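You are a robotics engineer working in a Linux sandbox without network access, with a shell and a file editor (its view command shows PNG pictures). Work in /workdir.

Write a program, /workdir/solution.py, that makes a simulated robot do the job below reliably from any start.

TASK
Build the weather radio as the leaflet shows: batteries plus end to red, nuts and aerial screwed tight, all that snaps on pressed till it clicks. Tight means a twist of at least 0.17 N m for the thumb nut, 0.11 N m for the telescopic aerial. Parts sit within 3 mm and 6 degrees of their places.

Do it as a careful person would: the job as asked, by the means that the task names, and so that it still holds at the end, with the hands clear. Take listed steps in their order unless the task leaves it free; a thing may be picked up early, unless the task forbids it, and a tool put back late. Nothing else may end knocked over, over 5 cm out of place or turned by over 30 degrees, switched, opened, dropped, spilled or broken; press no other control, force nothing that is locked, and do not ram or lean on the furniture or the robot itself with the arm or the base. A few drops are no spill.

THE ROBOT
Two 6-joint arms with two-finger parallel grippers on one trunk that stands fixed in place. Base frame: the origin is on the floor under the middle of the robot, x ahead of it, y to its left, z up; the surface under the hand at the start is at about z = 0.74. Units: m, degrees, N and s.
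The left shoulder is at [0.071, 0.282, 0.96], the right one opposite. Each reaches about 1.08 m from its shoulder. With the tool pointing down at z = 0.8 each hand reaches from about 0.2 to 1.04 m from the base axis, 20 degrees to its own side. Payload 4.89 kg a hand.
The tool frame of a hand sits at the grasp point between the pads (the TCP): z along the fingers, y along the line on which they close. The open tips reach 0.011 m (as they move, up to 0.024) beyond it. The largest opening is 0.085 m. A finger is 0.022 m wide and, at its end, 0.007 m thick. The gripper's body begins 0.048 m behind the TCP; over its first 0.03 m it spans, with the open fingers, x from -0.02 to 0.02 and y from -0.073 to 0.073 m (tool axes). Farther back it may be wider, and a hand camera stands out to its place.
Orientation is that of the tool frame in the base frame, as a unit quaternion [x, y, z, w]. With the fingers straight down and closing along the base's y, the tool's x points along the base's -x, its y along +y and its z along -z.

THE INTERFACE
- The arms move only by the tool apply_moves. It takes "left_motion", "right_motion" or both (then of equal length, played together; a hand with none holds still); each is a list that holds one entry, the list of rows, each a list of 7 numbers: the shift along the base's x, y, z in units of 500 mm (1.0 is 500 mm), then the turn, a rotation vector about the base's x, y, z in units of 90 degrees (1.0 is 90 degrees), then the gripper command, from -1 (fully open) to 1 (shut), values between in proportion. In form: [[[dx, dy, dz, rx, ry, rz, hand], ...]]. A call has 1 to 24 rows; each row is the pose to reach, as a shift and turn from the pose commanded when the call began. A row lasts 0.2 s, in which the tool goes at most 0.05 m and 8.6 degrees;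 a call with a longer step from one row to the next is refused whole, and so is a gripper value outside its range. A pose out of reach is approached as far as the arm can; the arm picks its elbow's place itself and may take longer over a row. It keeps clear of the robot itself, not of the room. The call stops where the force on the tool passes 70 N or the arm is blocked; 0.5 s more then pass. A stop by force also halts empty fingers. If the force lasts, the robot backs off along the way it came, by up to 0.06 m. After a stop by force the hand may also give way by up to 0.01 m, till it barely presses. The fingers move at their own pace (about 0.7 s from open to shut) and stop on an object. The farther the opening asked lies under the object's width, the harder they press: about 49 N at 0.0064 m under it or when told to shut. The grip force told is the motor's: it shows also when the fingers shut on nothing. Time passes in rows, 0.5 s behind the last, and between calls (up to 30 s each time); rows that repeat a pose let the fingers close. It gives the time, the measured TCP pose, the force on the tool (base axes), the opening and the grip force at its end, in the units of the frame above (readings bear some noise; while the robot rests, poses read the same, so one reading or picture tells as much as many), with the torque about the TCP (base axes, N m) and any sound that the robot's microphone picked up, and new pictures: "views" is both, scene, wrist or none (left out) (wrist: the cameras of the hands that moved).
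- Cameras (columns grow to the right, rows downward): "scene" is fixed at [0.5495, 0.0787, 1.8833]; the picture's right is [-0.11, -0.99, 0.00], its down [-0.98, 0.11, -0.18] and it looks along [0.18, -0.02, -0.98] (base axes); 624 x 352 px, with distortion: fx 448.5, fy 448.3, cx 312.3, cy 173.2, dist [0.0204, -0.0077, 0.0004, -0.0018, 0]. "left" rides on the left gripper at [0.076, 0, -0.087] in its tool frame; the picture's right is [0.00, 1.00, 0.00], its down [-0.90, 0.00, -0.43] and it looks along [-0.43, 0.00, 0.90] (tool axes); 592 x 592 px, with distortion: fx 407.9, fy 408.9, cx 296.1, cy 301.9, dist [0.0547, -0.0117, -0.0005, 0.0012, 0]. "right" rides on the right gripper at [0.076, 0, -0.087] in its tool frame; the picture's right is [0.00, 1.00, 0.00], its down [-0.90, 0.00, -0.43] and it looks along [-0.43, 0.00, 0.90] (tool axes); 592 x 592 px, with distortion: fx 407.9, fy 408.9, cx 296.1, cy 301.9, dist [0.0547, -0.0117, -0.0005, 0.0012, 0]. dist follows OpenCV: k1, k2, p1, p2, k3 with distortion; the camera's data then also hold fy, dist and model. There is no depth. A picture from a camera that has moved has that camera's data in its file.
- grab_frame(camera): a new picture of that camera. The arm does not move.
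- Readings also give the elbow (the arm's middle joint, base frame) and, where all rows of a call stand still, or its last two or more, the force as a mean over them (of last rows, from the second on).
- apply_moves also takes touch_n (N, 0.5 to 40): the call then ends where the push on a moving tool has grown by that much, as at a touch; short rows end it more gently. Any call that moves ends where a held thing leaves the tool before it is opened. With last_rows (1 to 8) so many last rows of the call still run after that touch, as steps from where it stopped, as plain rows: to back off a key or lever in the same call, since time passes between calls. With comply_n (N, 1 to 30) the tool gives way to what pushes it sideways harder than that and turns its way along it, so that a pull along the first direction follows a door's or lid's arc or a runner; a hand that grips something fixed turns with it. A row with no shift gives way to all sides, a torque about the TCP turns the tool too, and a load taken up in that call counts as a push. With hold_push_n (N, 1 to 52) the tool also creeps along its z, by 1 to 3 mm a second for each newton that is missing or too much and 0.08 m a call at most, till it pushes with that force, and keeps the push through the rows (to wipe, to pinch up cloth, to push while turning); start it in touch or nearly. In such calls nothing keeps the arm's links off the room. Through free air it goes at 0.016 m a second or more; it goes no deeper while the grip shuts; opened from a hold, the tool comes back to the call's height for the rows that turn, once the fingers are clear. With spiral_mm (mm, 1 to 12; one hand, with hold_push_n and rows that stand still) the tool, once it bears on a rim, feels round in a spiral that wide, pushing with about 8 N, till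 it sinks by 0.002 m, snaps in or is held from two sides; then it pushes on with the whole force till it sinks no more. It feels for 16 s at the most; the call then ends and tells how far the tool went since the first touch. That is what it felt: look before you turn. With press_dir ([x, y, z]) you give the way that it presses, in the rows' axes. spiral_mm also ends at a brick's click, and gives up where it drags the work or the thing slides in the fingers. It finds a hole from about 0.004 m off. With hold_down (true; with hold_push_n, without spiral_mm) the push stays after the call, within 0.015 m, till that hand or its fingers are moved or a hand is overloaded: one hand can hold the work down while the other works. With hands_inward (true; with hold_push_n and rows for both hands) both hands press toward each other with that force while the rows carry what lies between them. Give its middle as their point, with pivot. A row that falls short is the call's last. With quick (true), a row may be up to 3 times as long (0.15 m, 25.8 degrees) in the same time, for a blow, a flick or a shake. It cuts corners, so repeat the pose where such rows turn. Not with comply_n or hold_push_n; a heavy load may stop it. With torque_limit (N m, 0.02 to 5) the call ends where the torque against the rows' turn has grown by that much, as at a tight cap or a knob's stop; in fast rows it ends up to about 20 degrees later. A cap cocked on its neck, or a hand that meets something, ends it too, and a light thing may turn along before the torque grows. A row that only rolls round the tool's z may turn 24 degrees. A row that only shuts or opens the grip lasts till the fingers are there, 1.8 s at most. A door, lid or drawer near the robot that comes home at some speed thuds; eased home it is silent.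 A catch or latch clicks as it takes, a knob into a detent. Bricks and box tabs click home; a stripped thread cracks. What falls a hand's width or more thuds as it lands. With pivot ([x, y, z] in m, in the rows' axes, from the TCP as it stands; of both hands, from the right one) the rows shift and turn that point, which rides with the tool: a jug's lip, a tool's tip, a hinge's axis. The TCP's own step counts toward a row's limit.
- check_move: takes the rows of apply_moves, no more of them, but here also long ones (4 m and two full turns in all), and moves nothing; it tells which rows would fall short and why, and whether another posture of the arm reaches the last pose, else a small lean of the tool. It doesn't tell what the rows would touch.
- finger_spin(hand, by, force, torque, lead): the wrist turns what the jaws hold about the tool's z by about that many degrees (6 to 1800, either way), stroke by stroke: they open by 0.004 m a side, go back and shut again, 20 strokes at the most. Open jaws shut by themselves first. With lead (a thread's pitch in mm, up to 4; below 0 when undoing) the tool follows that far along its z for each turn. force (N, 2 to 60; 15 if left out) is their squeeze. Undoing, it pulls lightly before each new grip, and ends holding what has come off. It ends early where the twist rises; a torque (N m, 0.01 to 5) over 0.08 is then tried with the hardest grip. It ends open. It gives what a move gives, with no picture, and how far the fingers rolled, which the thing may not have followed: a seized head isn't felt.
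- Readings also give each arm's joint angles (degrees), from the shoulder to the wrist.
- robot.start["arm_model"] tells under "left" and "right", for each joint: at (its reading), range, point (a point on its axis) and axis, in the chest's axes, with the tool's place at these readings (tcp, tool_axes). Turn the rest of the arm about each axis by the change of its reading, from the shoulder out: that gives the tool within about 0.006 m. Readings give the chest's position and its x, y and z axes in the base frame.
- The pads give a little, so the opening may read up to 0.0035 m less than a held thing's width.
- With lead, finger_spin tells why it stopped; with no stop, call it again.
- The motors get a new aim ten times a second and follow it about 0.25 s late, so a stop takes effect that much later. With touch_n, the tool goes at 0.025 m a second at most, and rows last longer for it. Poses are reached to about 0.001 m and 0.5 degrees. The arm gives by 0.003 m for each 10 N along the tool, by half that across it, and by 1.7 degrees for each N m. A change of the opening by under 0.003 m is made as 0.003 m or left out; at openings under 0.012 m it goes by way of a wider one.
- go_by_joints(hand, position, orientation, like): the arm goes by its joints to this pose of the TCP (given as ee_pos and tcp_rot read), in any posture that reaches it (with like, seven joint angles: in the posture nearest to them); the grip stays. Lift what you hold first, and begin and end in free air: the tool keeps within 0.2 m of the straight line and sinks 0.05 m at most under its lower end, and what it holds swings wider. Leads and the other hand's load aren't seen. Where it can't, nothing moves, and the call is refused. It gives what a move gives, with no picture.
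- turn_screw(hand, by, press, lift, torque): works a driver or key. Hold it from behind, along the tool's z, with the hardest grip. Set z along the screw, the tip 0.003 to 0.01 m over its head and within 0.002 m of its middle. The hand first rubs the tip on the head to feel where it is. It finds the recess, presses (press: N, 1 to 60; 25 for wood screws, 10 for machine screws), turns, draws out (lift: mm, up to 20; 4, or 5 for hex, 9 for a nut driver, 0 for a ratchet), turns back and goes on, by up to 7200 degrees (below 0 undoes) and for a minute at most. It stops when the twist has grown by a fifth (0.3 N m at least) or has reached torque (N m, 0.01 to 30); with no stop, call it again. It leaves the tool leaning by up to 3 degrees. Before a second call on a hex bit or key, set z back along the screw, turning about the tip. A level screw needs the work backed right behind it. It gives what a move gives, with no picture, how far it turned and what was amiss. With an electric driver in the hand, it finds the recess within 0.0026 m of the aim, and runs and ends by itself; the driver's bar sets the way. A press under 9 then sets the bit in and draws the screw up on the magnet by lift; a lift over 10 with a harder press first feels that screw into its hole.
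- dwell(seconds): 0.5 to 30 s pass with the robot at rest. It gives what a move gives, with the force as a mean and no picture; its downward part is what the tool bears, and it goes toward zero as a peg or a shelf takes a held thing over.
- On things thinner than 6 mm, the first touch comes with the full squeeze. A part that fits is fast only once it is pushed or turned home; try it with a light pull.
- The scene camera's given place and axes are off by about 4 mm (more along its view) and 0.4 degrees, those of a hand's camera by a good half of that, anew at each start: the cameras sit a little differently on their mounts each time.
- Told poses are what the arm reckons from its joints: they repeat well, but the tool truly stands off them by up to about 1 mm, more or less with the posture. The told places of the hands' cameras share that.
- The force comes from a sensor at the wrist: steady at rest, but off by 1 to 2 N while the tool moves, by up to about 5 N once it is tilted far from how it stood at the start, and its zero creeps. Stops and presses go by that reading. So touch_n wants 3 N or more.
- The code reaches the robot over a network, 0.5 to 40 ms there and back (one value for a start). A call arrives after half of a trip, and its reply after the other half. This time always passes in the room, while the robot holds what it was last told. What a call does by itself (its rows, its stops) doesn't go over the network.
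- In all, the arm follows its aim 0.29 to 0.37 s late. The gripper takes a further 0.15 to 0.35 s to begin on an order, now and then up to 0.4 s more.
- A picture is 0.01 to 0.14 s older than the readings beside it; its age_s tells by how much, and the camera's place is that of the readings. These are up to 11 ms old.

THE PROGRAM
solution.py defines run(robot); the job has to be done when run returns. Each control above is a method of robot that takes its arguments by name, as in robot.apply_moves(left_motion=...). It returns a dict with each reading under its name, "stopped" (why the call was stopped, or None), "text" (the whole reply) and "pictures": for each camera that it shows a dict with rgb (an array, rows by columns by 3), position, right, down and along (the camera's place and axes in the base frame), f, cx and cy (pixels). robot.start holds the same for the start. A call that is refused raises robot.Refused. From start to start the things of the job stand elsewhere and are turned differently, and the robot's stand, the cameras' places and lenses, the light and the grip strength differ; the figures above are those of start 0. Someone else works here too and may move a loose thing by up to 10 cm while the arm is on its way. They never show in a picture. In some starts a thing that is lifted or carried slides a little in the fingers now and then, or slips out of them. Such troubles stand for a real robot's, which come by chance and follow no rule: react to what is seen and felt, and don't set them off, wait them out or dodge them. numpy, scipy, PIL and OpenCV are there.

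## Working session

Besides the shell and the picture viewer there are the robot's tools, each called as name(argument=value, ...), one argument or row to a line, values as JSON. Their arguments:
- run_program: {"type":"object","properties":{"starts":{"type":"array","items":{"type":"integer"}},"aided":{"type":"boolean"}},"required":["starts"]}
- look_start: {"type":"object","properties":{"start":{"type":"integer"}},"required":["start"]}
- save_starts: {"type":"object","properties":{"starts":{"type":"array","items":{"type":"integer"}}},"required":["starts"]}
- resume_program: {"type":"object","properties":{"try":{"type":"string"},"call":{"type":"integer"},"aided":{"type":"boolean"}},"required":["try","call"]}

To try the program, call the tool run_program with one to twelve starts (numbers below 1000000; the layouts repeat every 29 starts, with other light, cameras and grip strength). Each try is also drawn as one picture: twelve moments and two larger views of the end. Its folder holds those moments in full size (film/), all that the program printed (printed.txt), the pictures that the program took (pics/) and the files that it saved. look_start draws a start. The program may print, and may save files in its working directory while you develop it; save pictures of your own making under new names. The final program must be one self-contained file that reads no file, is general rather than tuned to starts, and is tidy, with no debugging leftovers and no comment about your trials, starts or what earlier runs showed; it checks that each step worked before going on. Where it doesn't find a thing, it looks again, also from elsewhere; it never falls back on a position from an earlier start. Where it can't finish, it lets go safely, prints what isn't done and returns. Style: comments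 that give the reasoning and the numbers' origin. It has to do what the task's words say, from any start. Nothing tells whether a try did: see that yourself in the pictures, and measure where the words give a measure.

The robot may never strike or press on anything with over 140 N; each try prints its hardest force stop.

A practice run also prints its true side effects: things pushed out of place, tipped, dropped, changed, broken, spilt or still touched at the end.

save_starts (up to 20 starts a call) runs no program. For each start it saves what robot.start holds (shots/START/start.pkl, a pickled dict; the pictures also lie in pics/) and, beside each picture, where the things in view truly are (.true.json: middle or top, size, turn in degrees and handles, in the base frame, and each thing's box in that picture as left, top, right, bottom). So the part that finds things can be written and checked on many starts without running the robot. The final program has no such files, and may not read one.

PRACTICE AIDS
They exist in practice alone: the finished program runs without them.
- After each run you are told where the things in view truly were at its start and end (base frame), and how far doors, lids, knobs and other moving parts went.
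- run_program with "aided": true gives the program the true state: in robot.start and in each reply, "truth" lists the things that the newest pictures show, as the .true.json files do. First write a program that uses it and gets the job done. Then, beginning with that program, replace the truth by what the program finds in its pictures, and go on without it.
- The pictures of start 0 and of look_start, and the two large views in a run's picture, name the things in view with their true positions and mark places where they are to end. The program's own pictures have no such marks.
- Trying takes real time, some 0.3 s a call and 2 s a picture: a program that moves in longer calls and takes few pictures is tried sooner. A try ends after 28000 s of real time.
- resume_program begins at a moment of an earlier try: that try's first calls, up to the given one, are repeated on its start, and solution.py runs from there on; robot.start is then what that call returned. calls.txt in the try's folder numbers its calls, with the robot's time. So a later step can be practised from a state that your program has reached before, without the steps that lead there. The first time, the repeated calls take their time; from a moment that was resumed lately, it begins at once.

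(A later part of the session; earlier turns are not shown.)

```bash
cd /workdir && g(){ sed -E 's/ [0-9]+s\]/]/; s/apply_ //; s/ +TRUE-me/ T/' runs/020_start$1/printed.txt | awk -v a=$2 -v b=$3 '{n=substr($1,2)+0; if(n>=a&&n<=b)print}' | cut -c1-190; }; g 93 186 232; echo; g 93 305 329; echo; g 90 196 212; echo; g 95 185 229 | grep -v 'sight'; cd dev; python R.py 87:262:ferr,chas 93:197:batt,chas 93:320:lid,chas 90:207:pan,chas 95:199:pan,chas 90:229:chas
```

```text
[188]   refit battery 1 share 0.71 [1.8 0.6 -2.7][-0.0 3.7 0.3] T [-2.0 -0.0 3.0] yaw 1.0 tilt 0 z [0.745, 0.771]
[190]   refit battery 2 share 0.72 [0.2 -0.0 0.0][0.0 -0.9 0.1] T [-3.0 -0.0 3.0] yaw 1.0 tilt 0 z [0.745, 0.771]
[192]   gripped 25.3 F [0.0 -0.7 2.3]
[193]   sight share 0.44 [-0.2 -0.0 0.5][0.0 -1.8 -0.1] T [-3.0 -1.0 2.0] yaw 1.0 tilt 1 z [0.745, 0.771]
[194]  insert battery r lean 0 w 25 open 33 cost 0.5 at [0.787 0.012 0.785]
[198]   sight share 0.42 [-0.3 0.0 0.0][-0.0 -1.0 0.3] T [1.0 3.0 2.0] yaw -108.0 tilt 4 z [0.799, 0.828]
[198]   refit chassis 1 share 0.49 [-0.3 0.9 0.0][-0.0 -0.0 -0.3] 
[200]     r {'touch_n': 6} at [786.4 13.2 805.0] F [0.0 0.5 2.3] tz 0.02 w 0.0253 | touch
[201]     r {'hold_push_n': 17} at [786.5 12.5 802.7] F [-4.5 -3.5 13.4] tz 0.11 w 0.0253 | 
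[202]     r {'hold_push_n': 17, 'spiral_mm': 3} at [784.8 11.7 790.3] F [-0.1 -0.4 1.7] tz -0.08 w 0.0253 | the right tool went since the first touch: [-0.0014, -0.001, -0.0126]; stopped in 
[202]   eased z 790.3 F [-0.3 -0.3 1.5]
[202]   lowered True [1.6 -0.9 5.7][2.7 -3.1 -1.9] F [-0.1 -0.4 1.7] 
[205]   refit chassis 1 share 0.46 [0.2 -0.3 0.0][-0.0 -0.0 0.1] 
[205]   inspect battery share 0.83 [1.3 -0.4 6.5][6.4 1.6 -1.8] T [-0.0 0.0 8.0] yaw -110.0 tilt 4 z [0.761, 0.79]
[205]  approach battery r lean 0 w 0 open 0 cost 0.0 at [0.786 0.013 0.812]
[207]   refit chassis 1 share 0.58 [0.1 0.2 0.0][-0.0 0.0 0.1] 
[209]     r {'touch_n': 4} at [786.4 12.7 812.3] F [0.2 -0.1 0.6] tz 0.01 w 0.0 | touch
[209]   top high 8.4 z 812.3
[210]     r {'hold_push_n': 15} at [787.4 12.5 804.3] F [-2.1 -3.1 13.7] tz 0.06 w 0.0 | heard: snap
[212]   eased z 804.4 F [-0.1 0.2 0.7]
[213] STEP 5 battery cpu 28
[213]  take battery r lean 15 w 25 open 47 cost 0.2 at [1.008 -0.28 0.773]
[215]   refit battery 1 share 0.79 [-0.1 0.5 -0.0][0.0 -0.0 0.0] T [0.0 0.0 0.0] yaw -159.0 tilt 0 z [0.74, 0.766]
[217]   refit battery 2 share 0.76 [0.1 0.2 -0.0][0.0 -0.0 0.0] T [0.0 0.0 0.0] yaw -159.0 tilt 0 z [0.74, 0.766]
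[219]   gripped 25.5 F [1.2 -0.3 0.7]
[220]   sight share 0.69 [-2.3 0.1 2.0][0.0 -1.2 0.2] T [0.0 0.0 1.0] yaw -159.0 tilt 0 z [0.74, 0.766]
[221]  insert battery r lean 15 w 25 open 33 cost 0.7 at [0.827 -0.003 0.786]
[225]   sight share 0.63 [-0.2 0.1 0.2][0.0 -0.2 0.1] T [0.0 0.0 1.0] yaw -108.0 tilt 1 z [0.799, 0.825]
[225]   refit chassis 1 share 0.66 [0.2 1.5 0.0][-0.0 -0.0 -0.0] 
[227]     r {'touch_n': 6} at [827.2 -1.7 806.5] F [0.6 -0.1 1.0] tz 0.03 w 0.0255 | touch
[228]     r {'hold_push_n': 17} at [827.1 -2.4 805.0] F [-4.9 -2.9 15.2] tz 0.17 w 0.0255 | 
[229]     r {'hold_push_n': 17, 'spiral_mm': 3} at [825.6 -0.9 787.2] F [0.8 -0.4 1.7] tz 0.06 w 0.0255 | the right tool went since the first touch: [-0.0013, 0.0016, -0.0174]; heard: snap; 
[229]   eased z 787.2 F [0.3 -0.3 1.6]
[229]   lowered True [-0.2 -1.7 0.9][4.3 -6.8 -1.9] F [0.8 -0.4 1.7] heard: snap
[232]   refit chassis 1 share 0.74 [-0.2 -0.6 0.0][-0.0 -0.0 -0.1] 
[232]   inspect battery share 0.91 [1.8 -0.1 0.8][-0.0 0.9 -1.6] T [-1.0 -1.0 1.0] yaw -109.0 tilt 7 z [0.752, 0.781]
[232] STEP 6 battery cpu 29
[232]  take battery r lean 15 w 25 open 47 cost 0.5 at [0.948 -0.186 0.773]

[305]   sight share 0.99 [0.6 0.0 0.2][-0.1 0.2 -0.1] T [-0.0 -1.0 -0.0] yaw 90.0 tilt 0 z [0.769, 0.794]
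[307]     r {'touch_n': 4} at [903.8 -344.6 774.4] F [-0.3 0.7 0.9] tz 0.1 w 0.0499 | touch
[309]  take lid r lean 0 w 10 open 32 cost 0.0 at [0.904 -0.352 0.776]
[311]   refit lid 1 share 0.94 [-0.6 -0.5 -0.0][-0.0 0.0 0.0] T [-0.0 0.0 -0.0] yaw 90.0 tilt 0 z [0.74, 0.764]
[313]   refit lid 2 share 0.93 [0.1 0.1 -0.1][-0.0 0.0 0.0] T [-0.0 0.0 -0.0] yaw 90.0 tilt 0 z [0.74, 0.764]
[315]   gripped 9.9 F [-0.3 -0.3 1.0]
[316]   sight share 0.99 [-0.3 -0.1 0.8][0.1 -0.1 0.0] T [-0.0 -0.0 -0.0] yaw 90.0 tilt 0 z [0.74, 0.764]
[317]  insert lid r lean 0 w 10 open 32 cost 0.0 at [0.828 -0.001 0.813]
[320]   sight share 0.97 [0.1 -0.2 0.0][0.2 -0.2 0.1] T [1.0 -1.0 -1.0] yaw 73.0 tilt 1 z [0.821, 0.846]
[320]   refit chassis 1 share 0.84 [0.3 1.7 0.0][-0.0 -0.0 -0.0] 
[323]     r {'touch_n': 4} at [829.4 0.7 818.7] F [0.0 -0.1 2.0] tz 0.01 w 0.0099 | touch
[324]     r {'hold_push_n': 20} at [829.2 0.7 818.4] F [-3.3 -0.7 19.9] tz 0.08 w 0.0099 | 
[326]   eased z 818.8 F [0.1 -0.8 1.6]
[326]   lowered True [0.2 0.6 5.7][0.0 -0.1 -0.6] F [0.5 -0.7 1.7] 
[329]   refit chassis 1 share 0.76 [0.1 -0.3 0.0][-0.0 -0.0 -0.5] 
[329]   inspect lid share 0.96 [0.1 -0.3 5.4][1.8 0.5 0.2] T [1.0 -1.0 5.0] yaw 72.0 tilt 0 z [0.782, 0.806]
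[329]  approach lid r lean 0 w 0 open 0 cost 0.0 at [0.827 0.001 0.834]

[198]   refit panel 1 share 0.80 [0.2 -1.0 0.0][-0.0 0.0 -0.0] T [-0.0 1.0 -0.0] yaw -6.0 tilt 0 z [0.74, 0.768]
[200]   refit panel 2 share 0.77 [0.2 -0.0 0.1][0.0 0.0 -0.0] T [-0.0 1.0 -0.0] yaw -6.0 tilt 0 z [0.74, 0.768]
[202]   gripped 11.8 F [0.4 0.3 -0.3]
[203]   sight share 0.54 [-0.3 0.5 0.5][0.1 0.2 -0.1] T [-0.0 0.0 -1.0] yaw -6.0 tilt 0 z [0.74, 0.768]
[204]  insert panel l lean 0 w 12 open 34 cost 0.1 at [0.803 0.048 0.82]
[207]   sight share 0.54 [0.0 0.1 -0.4][0.0 -0.2 0.1] T [-0.0 0.0 -1.0] yaw -83.0 tilt 1 z [0.825, 0.856]
[207]   refit chassis 1 share 0.78 [0.2 -0.2 -0.0][-0.0 0.0 -0.4] 
[210]     l {'touch_n': 4} at [803.6 47.5 835.1] F [-0.1 0.6 -1.6] tz 0.01 w 0.0118 | touch
[211]     l {'hold_push_n': 6} at [804.0 47.8 822.3] F [1.1 0.5 -1.5] tz 0.07 w 0.0118 | 
[212]     l {'hold_push_n': 8, 'spiral_mm': 3} at [807.5 48.5 819.7] F [-4.0 11.2 6.6] tz -0.39 w 0.0126 | the left tool went since the first touch: [0.0034, 0.001, -0.001]

[187]   refit panel 1 share 0.82 [-0.2 -0.3 0.0][0.0 0.0 0.0] T [0.0 -0.0 -0.0] yaw -1.0 tilt 0 z [0.74, 0.768]
[189]   refit panel 2 share 0.80 [0.1 -0.1 0.1][0.0 0.0 -0.0] T [0.0 -0.0 -0.0] yaw -1.0 tilt 0 z [0.74, 0.768]
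[191]   gripped 12.0 F [0.1 0.0 0.0]
[193]  insert panel l lean 15 w 12 open 34 cost 0.2 at [0.833 -0.066 0.822]
[196]   refit chassis 1 share 0.22 [0.0 0.0 0.0][0.0 0.0 0.0] 
[196] RECOVER
[196]  put_down l lean 15 w 12 open 34 cost 0.1 at [0.759 0.159 0.78]
[199]   SLID [0.0 0.0 2.7][0.2 3.9 0.0] T [0.0 0.0 -1.0] yaw 90.0 tilt 4 z [0.761, 0.8]
[201]     l {'touch_n': 4} at [758.0 159.1 782.0] F [0.1 0.4 -0.6] tz 0.0 w 0.012 | touch
[203] STEP 7 panel cpu 27
[203]  take panel r lean 0 w 12 open 34 cost 0.2 at [0.756 0.159 0.779]
[206]   refit panel 1 share 0.80 [0.8 -0.7 -0.0][0.0 0.0 0.1] T [-0.0 -0.0 -1.0] yaw 90.0 tilt 0 z [0.74, 0.768]
[208]   refit panel 2 share 0.76 [-0.1 0.1 -0.0][0.0 0.0 -0.1] T [-0.0 -0.0 -1.0] yaw 90.0 tilt 0 z [0.74, 0.768]
[210]   gripped 12.0 F [0.3 -0.1 0.2]
[212]  insert panel r lean 0 w 12 open 34 cost 0.1 at [0.836 -0.066 0.82]
[215]   SLID [0.6 -0.1 -0.2][-0.2 0.6 0.0] T [-0.0 -0.0 -1.0] yaw -90.0 tilt 1 z [0.824, 0.855]
[215]   refit chassis 1 share 0.65 [-1.0 0.3 0.0][0.0 0.0 -0.3] 
[218]     r {'touch_n': 4} at [835.3 -66.5 835.6] F [0.5 -0.1 -0.7] tz 0.01 w 0.012 | touch
[219]     r {'hold_push_n': 6} at [835.8 -66.3 834.5] F [0.8 1.3 4.6] tz -0.01 w 0.012 | 
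[220]     r {'hold_push_n': 8, 'spiral_mm': 3} at [836.5 -66.6 820.6] F [0.5 0.0 0.7] tz 0.04 w 0.0125 | the right tool went since the first touch: [0.0009, -0.0002, -0.0138]; stopped in row
[221]   eased z 821.8 F [-0.2 -0.2 1.0]
[221]   lowered False [-0.0 1.0 2.1][0.3 1.8 0.3] F [0.2 -0.2 -0.4] 
[224]   SLID [0.5 -0.2 -0.6][-1.0 -0.1 0.1] T [1.0 -0.0 -1.0] yaw -90.0 tilt 1 z [0.823, 0.857]
[224]   refit chassis 1 share 0.47 [-0.2 0.5 0.0][0.0 -0.0 -0.0] 
[227]     r {'touch_n': 4} at [835.5 -66.4 822.3] F [1.2 0.2 -1.5] tz 0.05 w 0.012 | touch
[228]     r {'hold_push_n': 6} at [835.4 -66.4 820.8] F [4.6 0.8 2.8] tz 0.2 w 0.012 | 
[229]   eased z 820.7 F [3.3 1.0 1.5]
[229]   lowered True [0.5 0.5 1.2][0.3 -0.4 -0.1] F [3.9 1.0 0.3] Traceback (most recent call last):
  File "/workdir/dev/R.py", line 47, in <module>
    st,n,*names=spec.split(':'); d=rd(st); B,v=state(d,int(n),False)
                                               ~~~~~^^^^^^^^^^^^^^^^
  File "/workdir/dev/R.py", line 18, in state
    r=FR(); r.start=next(stream(d+'/log.pkl'))[2]; B=Builder(r); b=B.bench
                    ~~~~^^^^^^^^^^^^^^^^^^^^^^
  File "/workdir/dev/R.py", line 5, in stream
    with open(f,'rb') as h:
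         ~~~~^^^^^^^^
FileNotFoundError: [Errno 2] No such file or directory: '/workdir/runs/020_start87/log.pkl'
```

View /workdir/dev/m.png

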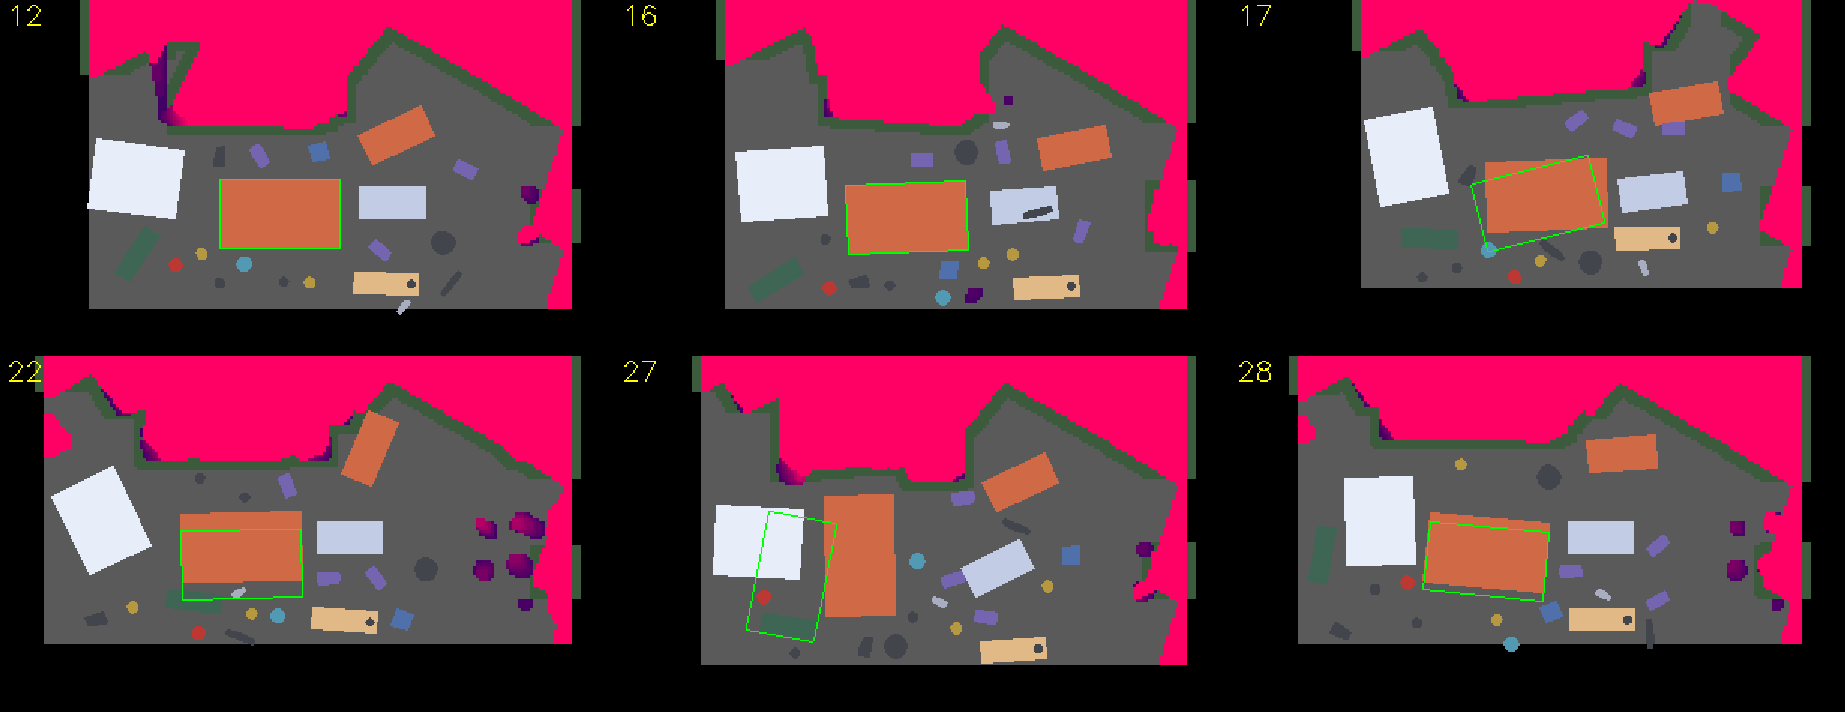

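```bash
cd /workdir; ls; ls -la src dev runs | head -100; wc -l src/*.py; ls runs/020_start87
```

```text
dev
pics
runs
shots
solution.py
src
start0
dev:
total 2940
drwxr-xr-x 2 agent agent    4096 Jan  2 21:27 .
drwxr-xr-x 8 agent agent    4096 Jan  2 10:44 ..
-rw-r--r-- 1 agent agent    6584 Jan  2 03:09 G0.pkl
-rw-r--r-- 1 agent agent     442 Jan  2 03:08 M0.pkl
-rw-r--r-- 1 agent agent     442 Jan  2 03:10 M1.pkl
-rw-r--r-- 1 agent agent    3037 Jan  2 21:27 R.py
-rw-r--r-- 1 agent agent    3201 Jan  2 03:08 ba.py
-rw-r--r-- 1 agent agent    4694 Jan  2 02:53 base.py
-rw-r--r-- 1 agent agent     761 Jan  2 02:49 crop.py
-rw-r--r-- 1 agent agent    1178 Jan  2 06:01 data.py
-rw-r--r-- 1 agent agent    2011 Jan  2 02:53 e1.py
-rw-r--r-- 1 agent agent    1318 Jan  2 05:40 e10.py
-rw-r--r-- 1 agent agent    2076 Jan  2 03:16 e2.py
-rw-r--r-- 1 agent agent    1757 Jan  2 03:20 e3.py
-rw-r--r-- 1 agent agent    1847 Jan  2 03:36 e4.py
-rw-r--r-- 1 agent agent    2925 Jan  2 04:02 e5.py
-rw-r--r-- 1 agent agent    2157 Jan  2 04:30 e6.py
-rw-r--r-- 1 agent agent    2042 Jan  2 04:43 e7.py
-rw-r--r-- 1 agent agent    1140 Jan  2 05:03 e8.py
-rw-r--r-- 1 agent agent    1382 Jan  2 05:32 e9.py
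-rw-r--r-- 1 agent agent     406 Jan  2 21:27 ed.py
-rw-r--r-- 1 agent agent    1021 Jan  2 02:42 geo.py
-rw-r--r-- 1 agent agent    2092 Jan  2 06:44 lib.py
-rw-r--r-- 1 agent agent   83543 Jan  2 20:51 m.png
-rw-r--r-- 1 agent agent 2616500 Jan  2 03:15 m1.png
-rw-r--r-- 1 agent agent     304 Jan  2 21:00 mk.py
-rw-r--r-- 1 agent agent     299 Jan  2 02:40 mont.py
-rw-r--r-- 1 agent agent     921 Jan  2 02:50 mos.py
-rw-r--r-- 1 agent agent     815 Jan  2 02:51 ortho.py
-rw-r--r-- 1 agent agent    1079 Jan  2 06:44 p1.py
-rw-r--r-- 1 agent agent    1638 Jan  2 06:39 p2.py
-rw-r--r-- 1 agent agent     395 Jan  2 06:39 p3.py
-rw-r--r-- 1 agent agent     668 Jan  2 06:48 p4.py
-rw-r--r-- 1 agent agent    2489 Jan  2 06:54 p5.py
-rw-r--r-- 1 agent agent     838 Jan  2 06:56 p6.py
-rw-r--r-- 1 agent agent    1589 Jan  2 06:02 s1.py
-rw-r--r-- 1 agent agent     907 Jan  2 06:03 s2.py
-rw-r--r-- 1 agent agent    2723 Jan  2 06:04 s3.py
-rw-r--r-- 1 agent agent    1486 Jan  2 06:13 s4.py
-rw-r--r-- 1 agent agent     410 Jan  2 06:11 s5.py
-rw-r--r-- 1 agent agent     260 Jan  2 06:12 s6.py
-rw-r--r-- 1 agent agent     503 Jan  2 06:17 s7.py
-rw-r--r-- 1 agent agent     496 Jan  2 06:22 s8.py
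-rw-r--r-- 1 agent agent    1278 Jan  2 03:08 shapes0.py
-rw-r--r-- 1 agent agent    1145 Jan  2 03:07 side.py
-rw-r--r-- 1 agent agent    1062 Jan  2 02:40 stats.py
-rw-r--r-- 1 agent agent    1240 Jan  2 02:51 t1.py
-rw-r--r-- 1 agent agent     475 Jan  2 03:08 t2.py
-rw-r--r-- 1 agent agent    1451 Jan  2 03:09 t3.py
-rw-r--r-- 1 agent agent    3847 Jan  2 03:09 t4.py
-rw-r--r-- 1 agent agent    4988 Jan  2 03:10 t5.py
-rw-r--r-- 1 agent agent     780 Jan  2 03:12 t6.py
-rw-r--r-- 1 agent agent    6332 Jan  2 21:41 tail.py
-rw-r--r-- 1 agent agent   67363 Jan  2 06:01 truth.pkl
-rw-r--r-- 1 agent agent     700 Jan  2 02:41 v.py
-rw-r--r-- 1 agent agent    4132 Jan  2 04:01 x.py

runs:
total 208
drwxr-xr-x 52 agent agent 4096 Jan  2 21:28 .
drwxr-xr-x  8 agent agent 4096 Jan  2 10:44 ..
drwxr-xr-x  3 agent agent 4096 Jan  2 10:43 002_start1
drwxr-xr-x  2 agent agent 4096 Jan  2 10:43 004_start0
drwxr-xr-x  2 agent agent 4096 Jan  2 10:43 005_start0
drwxr-xr-x  2 agent agent 4096 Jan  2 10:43 006_start0
drwxr-xr-x  2 agent agent 4096 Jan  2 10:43 007_start0
drwxr-xr-x  2 agent agent 4096 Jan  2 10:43 008_start0
drwxr-xr-x  2 agent agent 4096 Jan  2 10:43 009_start0
drwxr-xr-x  2 agent agent 4096 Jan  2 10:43 010_start0
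drwxr-xr-x  2 agent agent 4096 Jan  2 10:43 011_start0
drwxr-xr-x  2 agent agent 4096 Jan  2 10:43 012_start0
drwxr-xr-x  2 agent agent 4096 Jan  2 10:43 013_start0
drwxr-xr-x  2 agent agent 4096 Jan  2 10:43 014_start0
drwxr-xr-x  2 agent agent 4096 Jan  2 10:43 015_start0
drwxr-xr-x  2 agent agent 4096 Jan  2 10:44 016_start29
drwxr-xr-x  2 agent agent 4096 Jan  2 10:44 016_start30
drwxr-xr-x  2 agent agent 4096 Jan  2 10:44 016_start31
drwxr-xr-x  2 agent agent 4096 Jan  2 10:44 016_start32
drwxr-xr-x  2 agent agent 4096 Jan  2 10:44 016_start33
drwxr-xr-x  2 agent agent 4096 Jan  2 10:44 016_start34
drwxr-xr-x  2 agent agent 4096 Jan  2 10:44 016_start35
drwxr-xr-x  2 agent agent 4096 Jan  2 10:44 016_start36
drwxr-xr-x  2 agent agent 4096 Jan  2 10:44 016_start37
drwxr-xr-x  2 agent agent 4096 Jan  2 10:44 016_start38
drwxr-xr-x  2 agent agent 4096 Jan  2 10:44 016_start39
drwxr-xr-x  2 agent agent 4096 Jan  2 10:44 016_start40
drwxr-xr-x  2 agent agent 4096 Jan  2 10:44 017_start41
drwxr-xr-x  2 agent agent 4096 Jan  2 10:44 017_start42
drwxr-xr-x  2 agent agent 4096 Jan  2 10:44 017_start43
drwxr-xr-x  2 agent agent 4096 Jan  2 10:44 017_start44
drwxr-xr-x  2 agent agent 4096 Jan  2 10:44 017_start45
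drwxr-xr-x  2 agent agent 4096 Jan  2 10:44 017_start46
drwxr-xr-x  2 agent agent 4096 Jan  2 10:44 017_start47
drwxr-xr-x  2 agent agent 4096 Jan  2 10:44 017_start48
drwxr-xr-x  2 agent agent 4096 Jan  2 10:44 017_start49
drwxr-xr-x  2 agent agent 4096 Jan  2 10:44 017_start50
drwxr-xr-x  2 agent agent 4096 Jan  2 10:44 017_start51
drwxr-xr-x  2 agent agent 4096 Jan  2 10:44 017_start52
   71 src/a_head.py
  124 src/b_shape.py
  237 src/c_view.py
   60 src/d_parts.py
  182 src/e_arm.py
  120 src/f_kinds.py
  105 src/g_find.py
  125 src/h_bench.py
  159 src/i_plan.py
  195 src/j_eyes.py
  284 src/k_job.py
 1662 total
calls.txt
film
film.png
pics
printed.txt
snaps.pkl
solution.py
```

```bash
cd /workdir; cat src/a_head.py src/b_shape.py src/c_view.py
```

```text
"""Builds the weather radio of the leaflet with two arms and their hand cameras."""
import collections
import functools
import itertools

import cv2
import numpy as np
from scipy import ndimage
from scipy.sparse import csgraph
from scipy.spatial.transform import Rotation

MM = 0.001
TABLE = 0.74                                  # height of the work top, from the robot's description
X, Y, Z = np.eye(3)


# ---------------------------------------------------------------------------------------------
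# Poses: 4 x 4 matrices, metres
# ---------------------------------------------------------------------------------------------

def pose(at=(0, 0, 0), turn=None):
    T = np.eye(4)
    T[:3, 3] = at
    if turn is not None:
        T[:3, :3] = turn
    return T


def spin(axis, degrees):
    """A turn about an axis through the origin."""
    return pose(turn=Rotation.from_rotvec(np.radians(degrees) * np.asarray(axis, float)).as_matrix())


def inverse(T):
    return pose(-T[:3, :3].T @ T[:3, 3], T[:3, :3].T)


def carry(T, points):
    return np.asarray(points) @ T[:3, :3].T + T[:3, 3]


def unit(v):
    return v / np.maximum(np.linalg.norm(v, axis=-1, keepdims=True), 1e-12)


def twisted(T, twist, about):
    """T shifted by twist[:3] and turned by the rotation vector twist[3:] about a point."""
    return pose(about + twist[:3], Rotation.from_rotvec(twist[3:]).as_matrix()) @ pose(-about) @ T


def turn_between(A, B):
    """The rotation vector, in base axes and degrees, that takes pose A to pose B."""
    return Rotation.from_matrix(B[:3, :3] @ A[:3, :3].T).as_rotvec(degrees=True)


def angle(a, b):
    return np.degrees(np.arccos(np.clip(unit(a) @ unit(b), -1, 1)))


def raised(T, height):
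    return pose(height * Z) @ T


def backed(T, distance):
    """A tool pose drawn back along its fingers."""
    return T @ pose(-distance * Z)


def mm(*at):
    return pose(np.multiply(at, MM))


# ---------------------------------------------------------------------------------------------
# Shapes: unions of boxes and upright cylinders, given in mm
# ---------------------------------------------------------------------------------------------

# A tone is the log of brightness, of red over green and of yellow over blue, each relative to the work
# top beside it; that takes out the light and the camera's cast. Listed: the usual tone and its spread.
TONE = np.float32([[1 / 3, 1 / 3, 1 / 3], [1, -1, 0], [0.5, 0.5, -1]])
COLOURS = {
    'top': (-0.03, 0.01, 0.01, 0.25, 0.06, 0.08), 'hole': (-0.7, 0, 0, 0.5, 0.3, 0.3),
    'black': (-1.05, -0.04, -0.12, 0.35, 0.12, 0.2), 'grey': (0.04, -0.05, -0.14, 0.15, 0.04, 0.06),
    'steel': (-0.12, -0.04, -0.11, 0.5, 0.07, 0.1), 'white': (0.25, -0.03, -0.1, 0.2, 0.05, 0.08),
    'cream': (0.18, -0.03, -0.06, 0.12, 0.04, 0.05), 'wood': (-0.12, 0.2, 0.42, 0.25, 0.07, 0.12),
    'orange': (-0.55, 0.68, 0.75, 0.45, 0.17, 0.27), 'red': (-0.9, 1.2, 0.7, 0.45, 0.28, 0.25),
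    'yellow': (-0.35, 0.18, 1.05, 0.35, 0.12, 0.35), 'brass': (-0.5, 0.18, 0.95, 0.55, 0.12, 0.35),
    'copper': (-0.75, 0.55, 0.98, 0.5, 0.17, 0.35), 'green': (-0.9, -0.48, -0.05, 0.35, 0.22, 0.12),
    'teal': (-0.42, -0.62, -0.47, 0.35, 0.17, 0.14), 'blue': (-0.55, -0.34, -0.6, 0.35, 0.15, 0.2),
    'purple': (-0.45, 0.15, -0.48, 0.5, 0.15, 0.22), 'glass': (0.25, -0.04, -0.08, 0.14, 0.04, 0.06),
}
TINT = {name: i for i, name in enumerate(COLOURS)}
TONES, SPREADS = np.hsplit(np.float32(list(COLOURS.values())), 2)
PALETTE = np.exp(TONES @ np.linalg.inv(TONE).T)


def box(x, y, z0, z1, length, width, colour):
    return x, y, (z0 + z1) / 2, length / 2, width / 2, (z1 - z0) / 2, -1, TINT[colour]


def disc(x, y, z0, z1, radius, colour, bore=0):
    return x, y, (z0 + z1) / 2, radius, radius, (z1 - z0) / 2, bore, TINT[colour]


class Shape:
    def __init__(self, *solids, spacing=1.5):
        self.solids = table = np.array(solids, float)
        self.centre, self.half = table[:, :3] * MM, table[:, 3:6] * MM
        self.round, self.bore = table[:, 6] >= 0, np.maximum(table[:, 6], 0) * MM
        self.tint = table[:, 7].astype(int)
        self.low, self.high = (self.centre - self.half).min(0), (self.centre + self.half).max(0)
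        self.middle, self.radius = (self.low + self.high) / 2, np.linalg.norm(self.high - self.low) / 2
        ring = np.array([(np.cos(a), np.sin(a), end) for a in np.arange(12) * np.pi / 6 for end in (-1, 1)])
        self.corners = self.centre[:, None] + self.half[:, None] * np.where(
            self.round[:, None, None], ring, np.sign(ring + 1e-9))
        self.spacing = spacing * MM
        self._sample_edges()

    def joined(self, other, shift):
        """This shape and another one, shifted against it, as one."""
        return Shape(*self.solids, *(other.solids + np.r_[shift / MM, np.zeros(5)]), spacing=self.spacing / MM)

    def _steps(self, half):
        n = int(2 * half / self.spacing)
        return (np.arange(n) + 0.5) / max(n, 1) * 2 - 1

    def _sample_edges(self):
        """Edge samples as rows (solid, offset in half sizes, direction), and those on cylinder flanks."""
        rims, flanks = [], []
        for i, half in enumerate(self.half):
            if self.round[i]:
                for size in {1.0, self.bore[i] / half[0]} - {0.0}:
                    a = np.pi * self._steps(np.pi * half[0] * size)
                    rims += [(i, size * c, size * s, end, -s, c, 0)
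                             for c, s in zip(np.cos(a), np.sin(a)) for end in (-1, 1)]
                flanks += [(i, side, t) for side in (-1, 1) for t in self._steps(half[2])]
            else:
                for k, a, b in itertools.product(range(3), (-1, 1), (-1, 1)):
                    rims += [(i, *np.roll((t, a, b), k), *np.eye(3)[k]) for t in self._steps(half[k])]
        self.rims, self.flanks = np.array(rims).reshape(-1, 7), np.array(flanks).reshape(-1, 3)

    def edges(self, eye):
        """Points, directions and solids of all that can show as an edge from the eye (own frame)."""
        i, j = self.rims[:, 0].astype(int), self.flanks[:, 0].astype(int)
        towards = (eye - self.centre[j]) * (1, 1, 0)
        near = np.minimum(self.half[j, :1] / np.maximum(np.linalg.norm(towards, axis=1, keepdims=True), 1e-9), 1)
        towards = unit(towards)
        grazing = near * towards + np.sqrt(1 - near ** 2) * np.cross(Z, towards) * self.flanks[:, 1:2]
        grazing[:, 2] = self.flanks[:, 2]
        solid = np.r_[i, j]
        return (self.centre[solid] + self.half[solid] * np.r_[self.rims[:, 1:4], grazing],
                np.r_[self.rims[:, 4:], np.tile(Z, (len(j), 1))], solid)

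    def cast(self, eye, rays):
        """For unit rays from the eye (own frame): distance to the first solid (inf if none), and which."""
        depth, first = np.full(len(rays), np.inf), np.zeros(len(rays), int)
        to_middle = self.middle - eye
        close = np.flatnonzero(to_middle @ to_middle - (rays @ to_middle) ** 2 < self.radius ** 2)
        if not len(close):
            return depth, first
        d = rays[close].astype(np.float32)
        d[d == 0] = 1e-9
        o, half = (eye - self.centre).astype(np.float32), self.half.astype(np.float32)
        enter, leave = np.float32(0), np.float32(np.inf)
        for k in range(3):
            mid, span = -o[:, k] / d[:, k:k + 1], half[:, k] / np.abs(d[:, k:k + 1])
            enter, leave = np.maximum(enter, mid - span), np.minimum(leave, mid + span)
        c = self.round
        flat = (d[:, :2] ** 2).sum(1, keepdims=True)
        mid = -(d[:, :2] @ o[c, :2].T) / flat
        miss = (d[:, :1] * o[c, 1] - d[:, 1:2] * o[c, 0]) ** 2 / flat
        outer, inner = (np.sqrt(np.maximum(r ** 2 - miss, 0) / flat) for r in (half[c, 0], self.bore[c]))
        t = np.maximum(enter[:, c], mid - outer)
        enter[:, c] = np.where(np.abs(t - mid) < inner, mid + inner, t)
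        leave[:, c] = np.minimum(leave[:, c], mid + outer)
        enter[enter >= leave] = np.inf
        depth[close], first[close] = enter.min(1), enter.argmin(1)
        return depth, first

    def block(self):
        """Points that fill the box around the shape, at most 2 cm apart."""
        sides = [np.linspace(low, high, int((high - low) / 0.02) + 2) for low, high in zip(self.low, self.high)]
        return np.array(list(itertools.product(*sides)))

    def distance(self, points):
        """Distance of points (own frame) from the shape; negative inside."""
        q = np.abs(points[:, None] - self.centre)
        across = np.hypot(q[:, self.round, 0], q[:, self.round, 1])
        q -= self.half
        ring = self.bore[self.round] > 0
        q[:, self.round, 0] = np.maximum(across - self.half[self.round, 0],
                                         np.where(ring, self.bore[self.round] - across, -1))
        q[:, self.round, 1] = -1
        return (np.linalg.norm(np.maximum(q, 0), axis=2) + np.minimum(q.max(2), 0)).min(1)


# ---------------------------------------------------------------------------------------------
# Pictures, and fitting shapes to their edges
# ---------------------------------------------------------------------------------------------

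# Edges are sought in brightness and two colour differences. Brightness counts less, as shadows change it.
CONTRAST = np.array([[0.2, 0.2, 0.2], [1.0, -1.0, 0.0], [0.4, 0.4, -0.8]])


def tones(rgb):
    return cv2.transform(cv2.log(rgb + 8), TONE)          # the 8 keeps the grain of dark pixels in bounds


class View:
    """An undistorted picture of a hand camera, with the camera's pose and its own fingers masked."""

    def __init__(self, picture, arm, bench):
        self.arm, self.bench = arm, bench
        self.K = np.array([[picture['f'], 0, picture['cx']], [0, picture['fy'], picture['cy']], [0, 0, 1]])
        rows, columns = picture['rgb'].shape[:2]
        u, v = cv2.initUndistortRectifyMap(self.K, np.asarray(picture['dist'], float), None, self.K,
                                           (columns, rows), cv2.CV_32F)
        rgb = cv2.remap(np.float32(picture['rgb']), u, v, cv2.INTER_LINEAR, borderMode=cv2.BORDER_REPLICATE)
        self.rgb = cv2.GaussianBlur(rgb, (0, 0), 0.7)
        axes = Rotation.from_matrix(np.c_[picture['right'], picture['down'], picture['along']])
        self.told = pose(picture['position'], axes.as_matrix())
        self.T = self.told @ arm.mount_error
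        self.hidden = (u < 0) | (v < 0) | (u > columns - 1) | (v > rows - 1)
        fingers = np.uint8(self.painted([(finger_shape(arm.opening), arm.T)]) != TINT['top'])
        self.hidden |= cv2.dilate(fingers, np.ones((7, 7), np.uint8)) > 0

    def painted(self, bodies):
        """A rough picture of the bodies on the top, as colour numbers; higher solids cover lower ones."""
        picture = np.full(self.rgb.shape[:2], TINT['top'], np.uint8)
        solids = [solid for shape, T in bodies for solid in zip(carry(T, shape.corners), shape.tint)]
        for corners, tint in sorted(solids, key=lambda solid: solid[0][:, 2].max()):
            outline = np.int32(np.round(np.clip(self.project(corners), -9999, 9999)))
            cv2.fillConvexPoly(picture, cv2.convexHull(outline), int(tint))
        return picture

    def patches(self):
        """The smooth patches as (mask of every second pixel, colour), the widest first. Shadows are soft and
        change the tone by some 0.005 a pixel, while the faintest rim of a thing makes 0.03."""
        soft = tones(cv2.GaussianBlur(self.rgb, (0, 0), 1))
        slope = sum((cv2.Sobel(soft, cv2.CV_32F, *way) ** 2).sum(2) for way in ((0, 1), (1, 0))) ** 0.5 / 8
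        smooth = cv2.morphologyEx(np.uint8((slope < 0.015) & ~self.hidden), cv2.MORPH_OPEN, np.ones((5, 5), np.uint8))
        _, labels, stats, _ = cv2.connectedComponentsWithStats(smooth, connectivity=4)
        area = stats[1:, cv2.CC_STAT_AREA]
        masks = [labels[::2, ::2] == 1 + i for i in np.argsort(-area)[:max(1, (area > 0.025 * labels.size).sum())]]
        return [(mask, np.median(self.rgb[::2, ::2][mask], 0)) for mask in masks if mask.any()]

    def plain(self):
        """Every second pixel that looks like the bare top: wide smooth patches of its hue, lit or shaded."""
        plain = np.zeros_like(self.hidden[::2, ::2])
        for rank, (mask, colour) in enumerate(self.patches):
            bright, red, yellow = TONE @ np.log((colour + 8) / (self.arm.top_colour + 8))
            plain |= mask & (-0.6 < bright < (0.08 if rank else 0.25) and abs(red) < 0.08 and abs(yellow) < 0.14)
        return plain

    def on_top(self):
        """Every second pixel that looks at the top rather than past its edges."""
        pixels = 2 * np.indices(self.plain.shape)[::-1].reshape(2, -1).T
        x, y, _ = self.on_level(pixels, TABLE).T
        return ((x > self.bench.low[0] + 0.005) & (y < self.bench.high[1] - 0.005)).reshape(self.plain.shape)

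    @property
    def bare(self):
        return self.plain & self.on_top

    def tone(self):
        """The tone of every second pixel; the bare top close by tells the light best."""
        tone = tones(self.rgb)[::2, ::2] - tones(self.arm.top_colour[None, None])
        bare = np.float32(self.bare[..., None])
        light = cv2.blur(cv2.blur(np.dstack([tone * bare, bare]), (35, 35)), (35, 35))
        return tone - light[..., :3] / (light[..., 3:] + 0.01)

    def likeness(self, tint):
        """How well every second pixel goes with a colour (or a picture of them), from 0 to 1."""
        off = (self.tone - TONES[tint]) / SPREADS[tint]
        return 1 / (1 + (np.einsum('ijk,ijk->ij', off, off) / 4) ** 2)

    def explained(self, bodies):
        """How far the bodies and the bare top account for every second pixel, from 0 to 1."""
        tint = self.painted(bodies)[::2, ::2]
        bare = cv2.dilate(np.uint8(self.bare), np.ones((5, 5), np.uint8)) > 0
        known = tint != TINT['top']
        return np.where(known | self.on_top, self.likeness(tint) * np.where(bare | known, 1, np.float32(0.15)), 0.8)

    def flattened(self, image, grid, z):
        """An image of every second pixel as it falls on a grid at a height; 0 where the view is hidden."""
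        plane = self.K @ self.T[:3, :3].T @ np.c_[grid.cell * X, grid.cell * Y, np.r_[grid.origin, z] - self.eye]
        return cv2.warpPerspective(np.float32(image * ~self.hidden[::2, ::2]), plane * [[1], [1], [2]], grid.size,
                                   flags=cv2.INTER_LINEAR | cv2.WARP_INVERSE_MAP)

    @property
    def eye(self):
        return self.T[:3, 3]

    def project(self, points):
        p = (np.asarray(points) - self.eye) @ self.T[:3, :3] @ self.K.T
        return p[..., :2] / np.maximum(p[..., 2:], 1e-3)

    def rays(self, pixels):
        return unit(np.c_[pixels, np.ones(len(pixels))] @ np.linalg.inv(self.K).T @ self.T[:3, :3].T)

    def on_level(self, pixels, z):
        rays = self.rays(np.reshape(pixels, (-1, 2)))
        return self.eye + rays * (z - self.eye[2]) / np.minimum(rays[:, 2:], -1e-3)

    def shows(self, pixels):
        rows, columns = self.hidden.shape
        u, v = np.moveaxis(np.round(np.clip(pixels, -1, 9999)).astype(int), -1, 0)
        inside = (u > 3) & (v > 3) & (u < columns - 4) & (v < rows - 4)
        return inside & ~self.hidden[v * inside, u * inside]

    def sample(self, pixels):
        grid = np.float32(pixels).reshape(len(pixels), -1, 2)
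        rgb = cv2.remap(self.rgb, grid, None, cv2.INTER_LINEAR, borderMode=cv2.BORDER_REPLICATE)
        return rgb.reshape(*pixels.shape[:-1], 3) / self.arm.top_colour


def cast(bodies, eye, rays):
    """What rays meet first among bodies, (shape, pose) each: distance, body (-1: none) and colour."""
    depth, body = np.full(len(rays), np.inf), np.full(len(rays), -1)
    tint = np.full(len(rays), TINT['top'])
    for i, (shape, T) in enumerate(bodies):
        d, solid = shape.cast(carry(inverse(T), eye), rays @ T[:3, :3])
        nearer = d < depth
        depth[nearer], body[nearer], tint[nearer] = d[nearer], i, shape.tint[solid[nearer]]
    return depth, body, tint


class Outline:
    """The edges of a shape that a view should show: those with another colour on either side."""

    def __init__(self, view, shape, T, others=(), most=500):
        self.view = view
        points, along, solid = shape.edges(carry(inverse(T), view.eye))
        bodies = [(shape, T), *others]
        index = np.flatnonzero(view.shows(view.project(carry(T, points))))
        index = index[::len(index) // (8 * most) + 1]
        offset = carry(T, points[index]) - view.eye
        index = index[cast(bodies, view.eye, unit(offset))[0] > np.linalg.norm(offset, axis=1) - 0.4 * MM]
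        pixel = view.project(carry(T, points[index]))
        normal = unit(view.project(carry(T, points[index] + 1e-4 * along[index])) - pixel)[:, ::-1] * (1, -1)
        ahead, behind = (cast(bodies, view.eye, view.rays(pixel + side * normal))[2] for side in (1.2, -1.2))
        own = shape.tint[solid[index]]
        keep = np.flatnonzero((ahead != behind) & ((ahead == own) | (behind == own)))
        keep = keep[np.linspace(0, len(keep) - 1, min(len(keep), most)).astype(int)]
        self.index, self.points, self.normal = index[keep], points[index[keep]], normal[keep]
        self.step = (PALETTE[ahead[keep]] - PALETTE[behind[keep]]) @ CONTRAST.T

    def match(self, T, reach):
        """Seeks each edge up to reach pixels aside: offsets in pixels and weights (0: not found)."""
        if not len(self.points):
            return np.zeros(0), np.zeros(0)
        s = np.arange(-reach - 2.0, reach + 3)
        line = self.view.project(carry(T, self.points))[:, None] + s[:, None] * self.normal[:, None]
        colour = self.view.sample(line) @ CONTRAST.T
        change = colour[:, 2:] - colour[:, :-2]
        rise = (change * unit(self.step)[:, None]).sum(2)
        # A change of another hue than expected is some other edge, and a nearer edge is the likelier one.
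        likeness = np.maximum(rise, 0) / (np.linalg.norm(change, axis=2) + 1e-6)
        peak = (rise[:, 1:-1] >= rise[:, :-2]) & (rise[:, 1:-1] >= rise[:, 2:])
        merit = (rise * likeness ** 2)[:, 1:-1] * peak * (1 - 0.5 * (s[2:-2] / reach) ** 2)
        n, k = np.arange(len(line)), merit.argmax(1)
        a, b, c = rise[n, k], rise[n, k + 1], rise[n, k + 2]
        offset = s[k + 2] + np.clip(0.5 * (a - c) / np.minimum(a - 2 * b + c, -1e-6), -0.5, 0.5)
        # A blurred edge makes about a third of its step within the 2 pixels compared.
        strength = merit[n, k] / (0.25 * np.linalg.norm(self.step, axis=1))
        weight = np.clip(strength, 0, 1) * np.clip(merit[n, k] / 0.05, 0, 1)
        return offset, weight * (strength > 0.25) * self.view.shows(line[:, [0, -1]]).all(1)

    def slopes(self, T, about):
        """How far each edge moves along its normal, in pixels, per twist of the shape about a point."""
        view, points = self.view, carry(T, self.points)
        depth = (points - view.eye) @ view.T[:3, 2]
        n = self.normal * np.diag(view.K)[:2]
        across = -(self.normal * (view.project(points) - view.K[:2, 2])).sum(1)
        g = np.c_[n, across] / depth[:, None] @ view.T[:3, :3].T
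        return np.c_[g, np.cross(points - about, g)]


def robust(offset, weight, reach):
    """Cauchy weights whose scale shrinks with the search."""
    return weight / (1 + (offset / max(0.7, reach / 3)) ** 2)


def fit(views, shape, T, leeway, others=(), reaches=(12, 8, 5, 3, 3), most=500, axes=np.eye(3)):
    """Moves a shape till its edges lie on those of the views. leeway: how far it is expected to be off,
    as a shift (m) and a turn (rad) along the axes. Returns the pose and the share of edges found, which is
    NaN if there are hardly any in view."""
    axes = np.kron(np.eye(2), axes)
    stiffness = axes / np.square(leeway) @ axes.T
    moved, share = np.zeros(6), 0.0
    for reach in reaches:
        outlines = [Outline(view, shape, T, others, most) for view in views]
        if sum(len(o.points) for o in outlines) < 12:
            return T, np.nan
        for _ in range(2):
            about = carry(T, shape.middle)
            offset, weight = map(np.concatenate, zip(*(o.match(T, reach) for o in outlines)))
            J = np.vstack([o.slopes(T, about) for o in outlines])
            w = robust(offset, weight, reach) / 10          # neighbouring samples err alike, some ten in a row
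            twist = np.linalg.solve(J.T @ (J * w[:, None]) + stiffness, J.T @ (w * offset) - stiffness @ moved)
            T, moved = twisted(T, twist, about), moved + twist
            share = np.mean((weight > 0) * np.exp(-0.5 * ((offset - J @ twist) / 1.5) ** 2))
    return T, share


def calibrate(views, arms, shape, T):
    """Finds how the hand cameras truly sit, from views of one shape that stands on the top. Returns its pose.
    The mounts are told to within some 3 mm and 0.3 degrees, which keeps the solution in bounds."""
    stiffness = 1 / np.square([0.02, 0.02, 1e-5, 1e-5, 1e-5, 0.1] + ([0.003] * 3 + [0.005] * 3) * len(arms))
    moved = np.zeros(len(stiffness))
    for reach in (10, 7, 5, 3, 3):
        normal, pull = np.diag(stiffness), -stiffness * moved
        for view in views:
            outline = Outline(view, shape, T, most=800)
            offset, weight = outline.match(T, reach)
            J, first = np.zeros((len(offset), len(moved))), 6 + 6 * arms.index(view.arm)
            J[:, :6] = outline.slopes(T, T[:3, 3])
            J[:, first:first + 6] = -outline.slopes(T, view.eye) @ np.kron(np.eye(2), view.T[:3, :3])
            w = robust(offset, weight, reach) / 10
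            normal, pull = normal + J.T @ (J * w[:, None]), pull + J.T @ (w * offset)
        step = np.linalg.solve(normal, pull)
        moved += step
        T = twisted(T, step[:6], T[:3, 3])
        for arm, twist in zip(arms, step[6:].reshape(-1, 6)):
            arm.mount_error = arm.mount_error @ twisted(np.eye(4), twist, np.zeros(3))
        for view in views:
            view.T = view.told @ view.arm.mount_error
    return T
```

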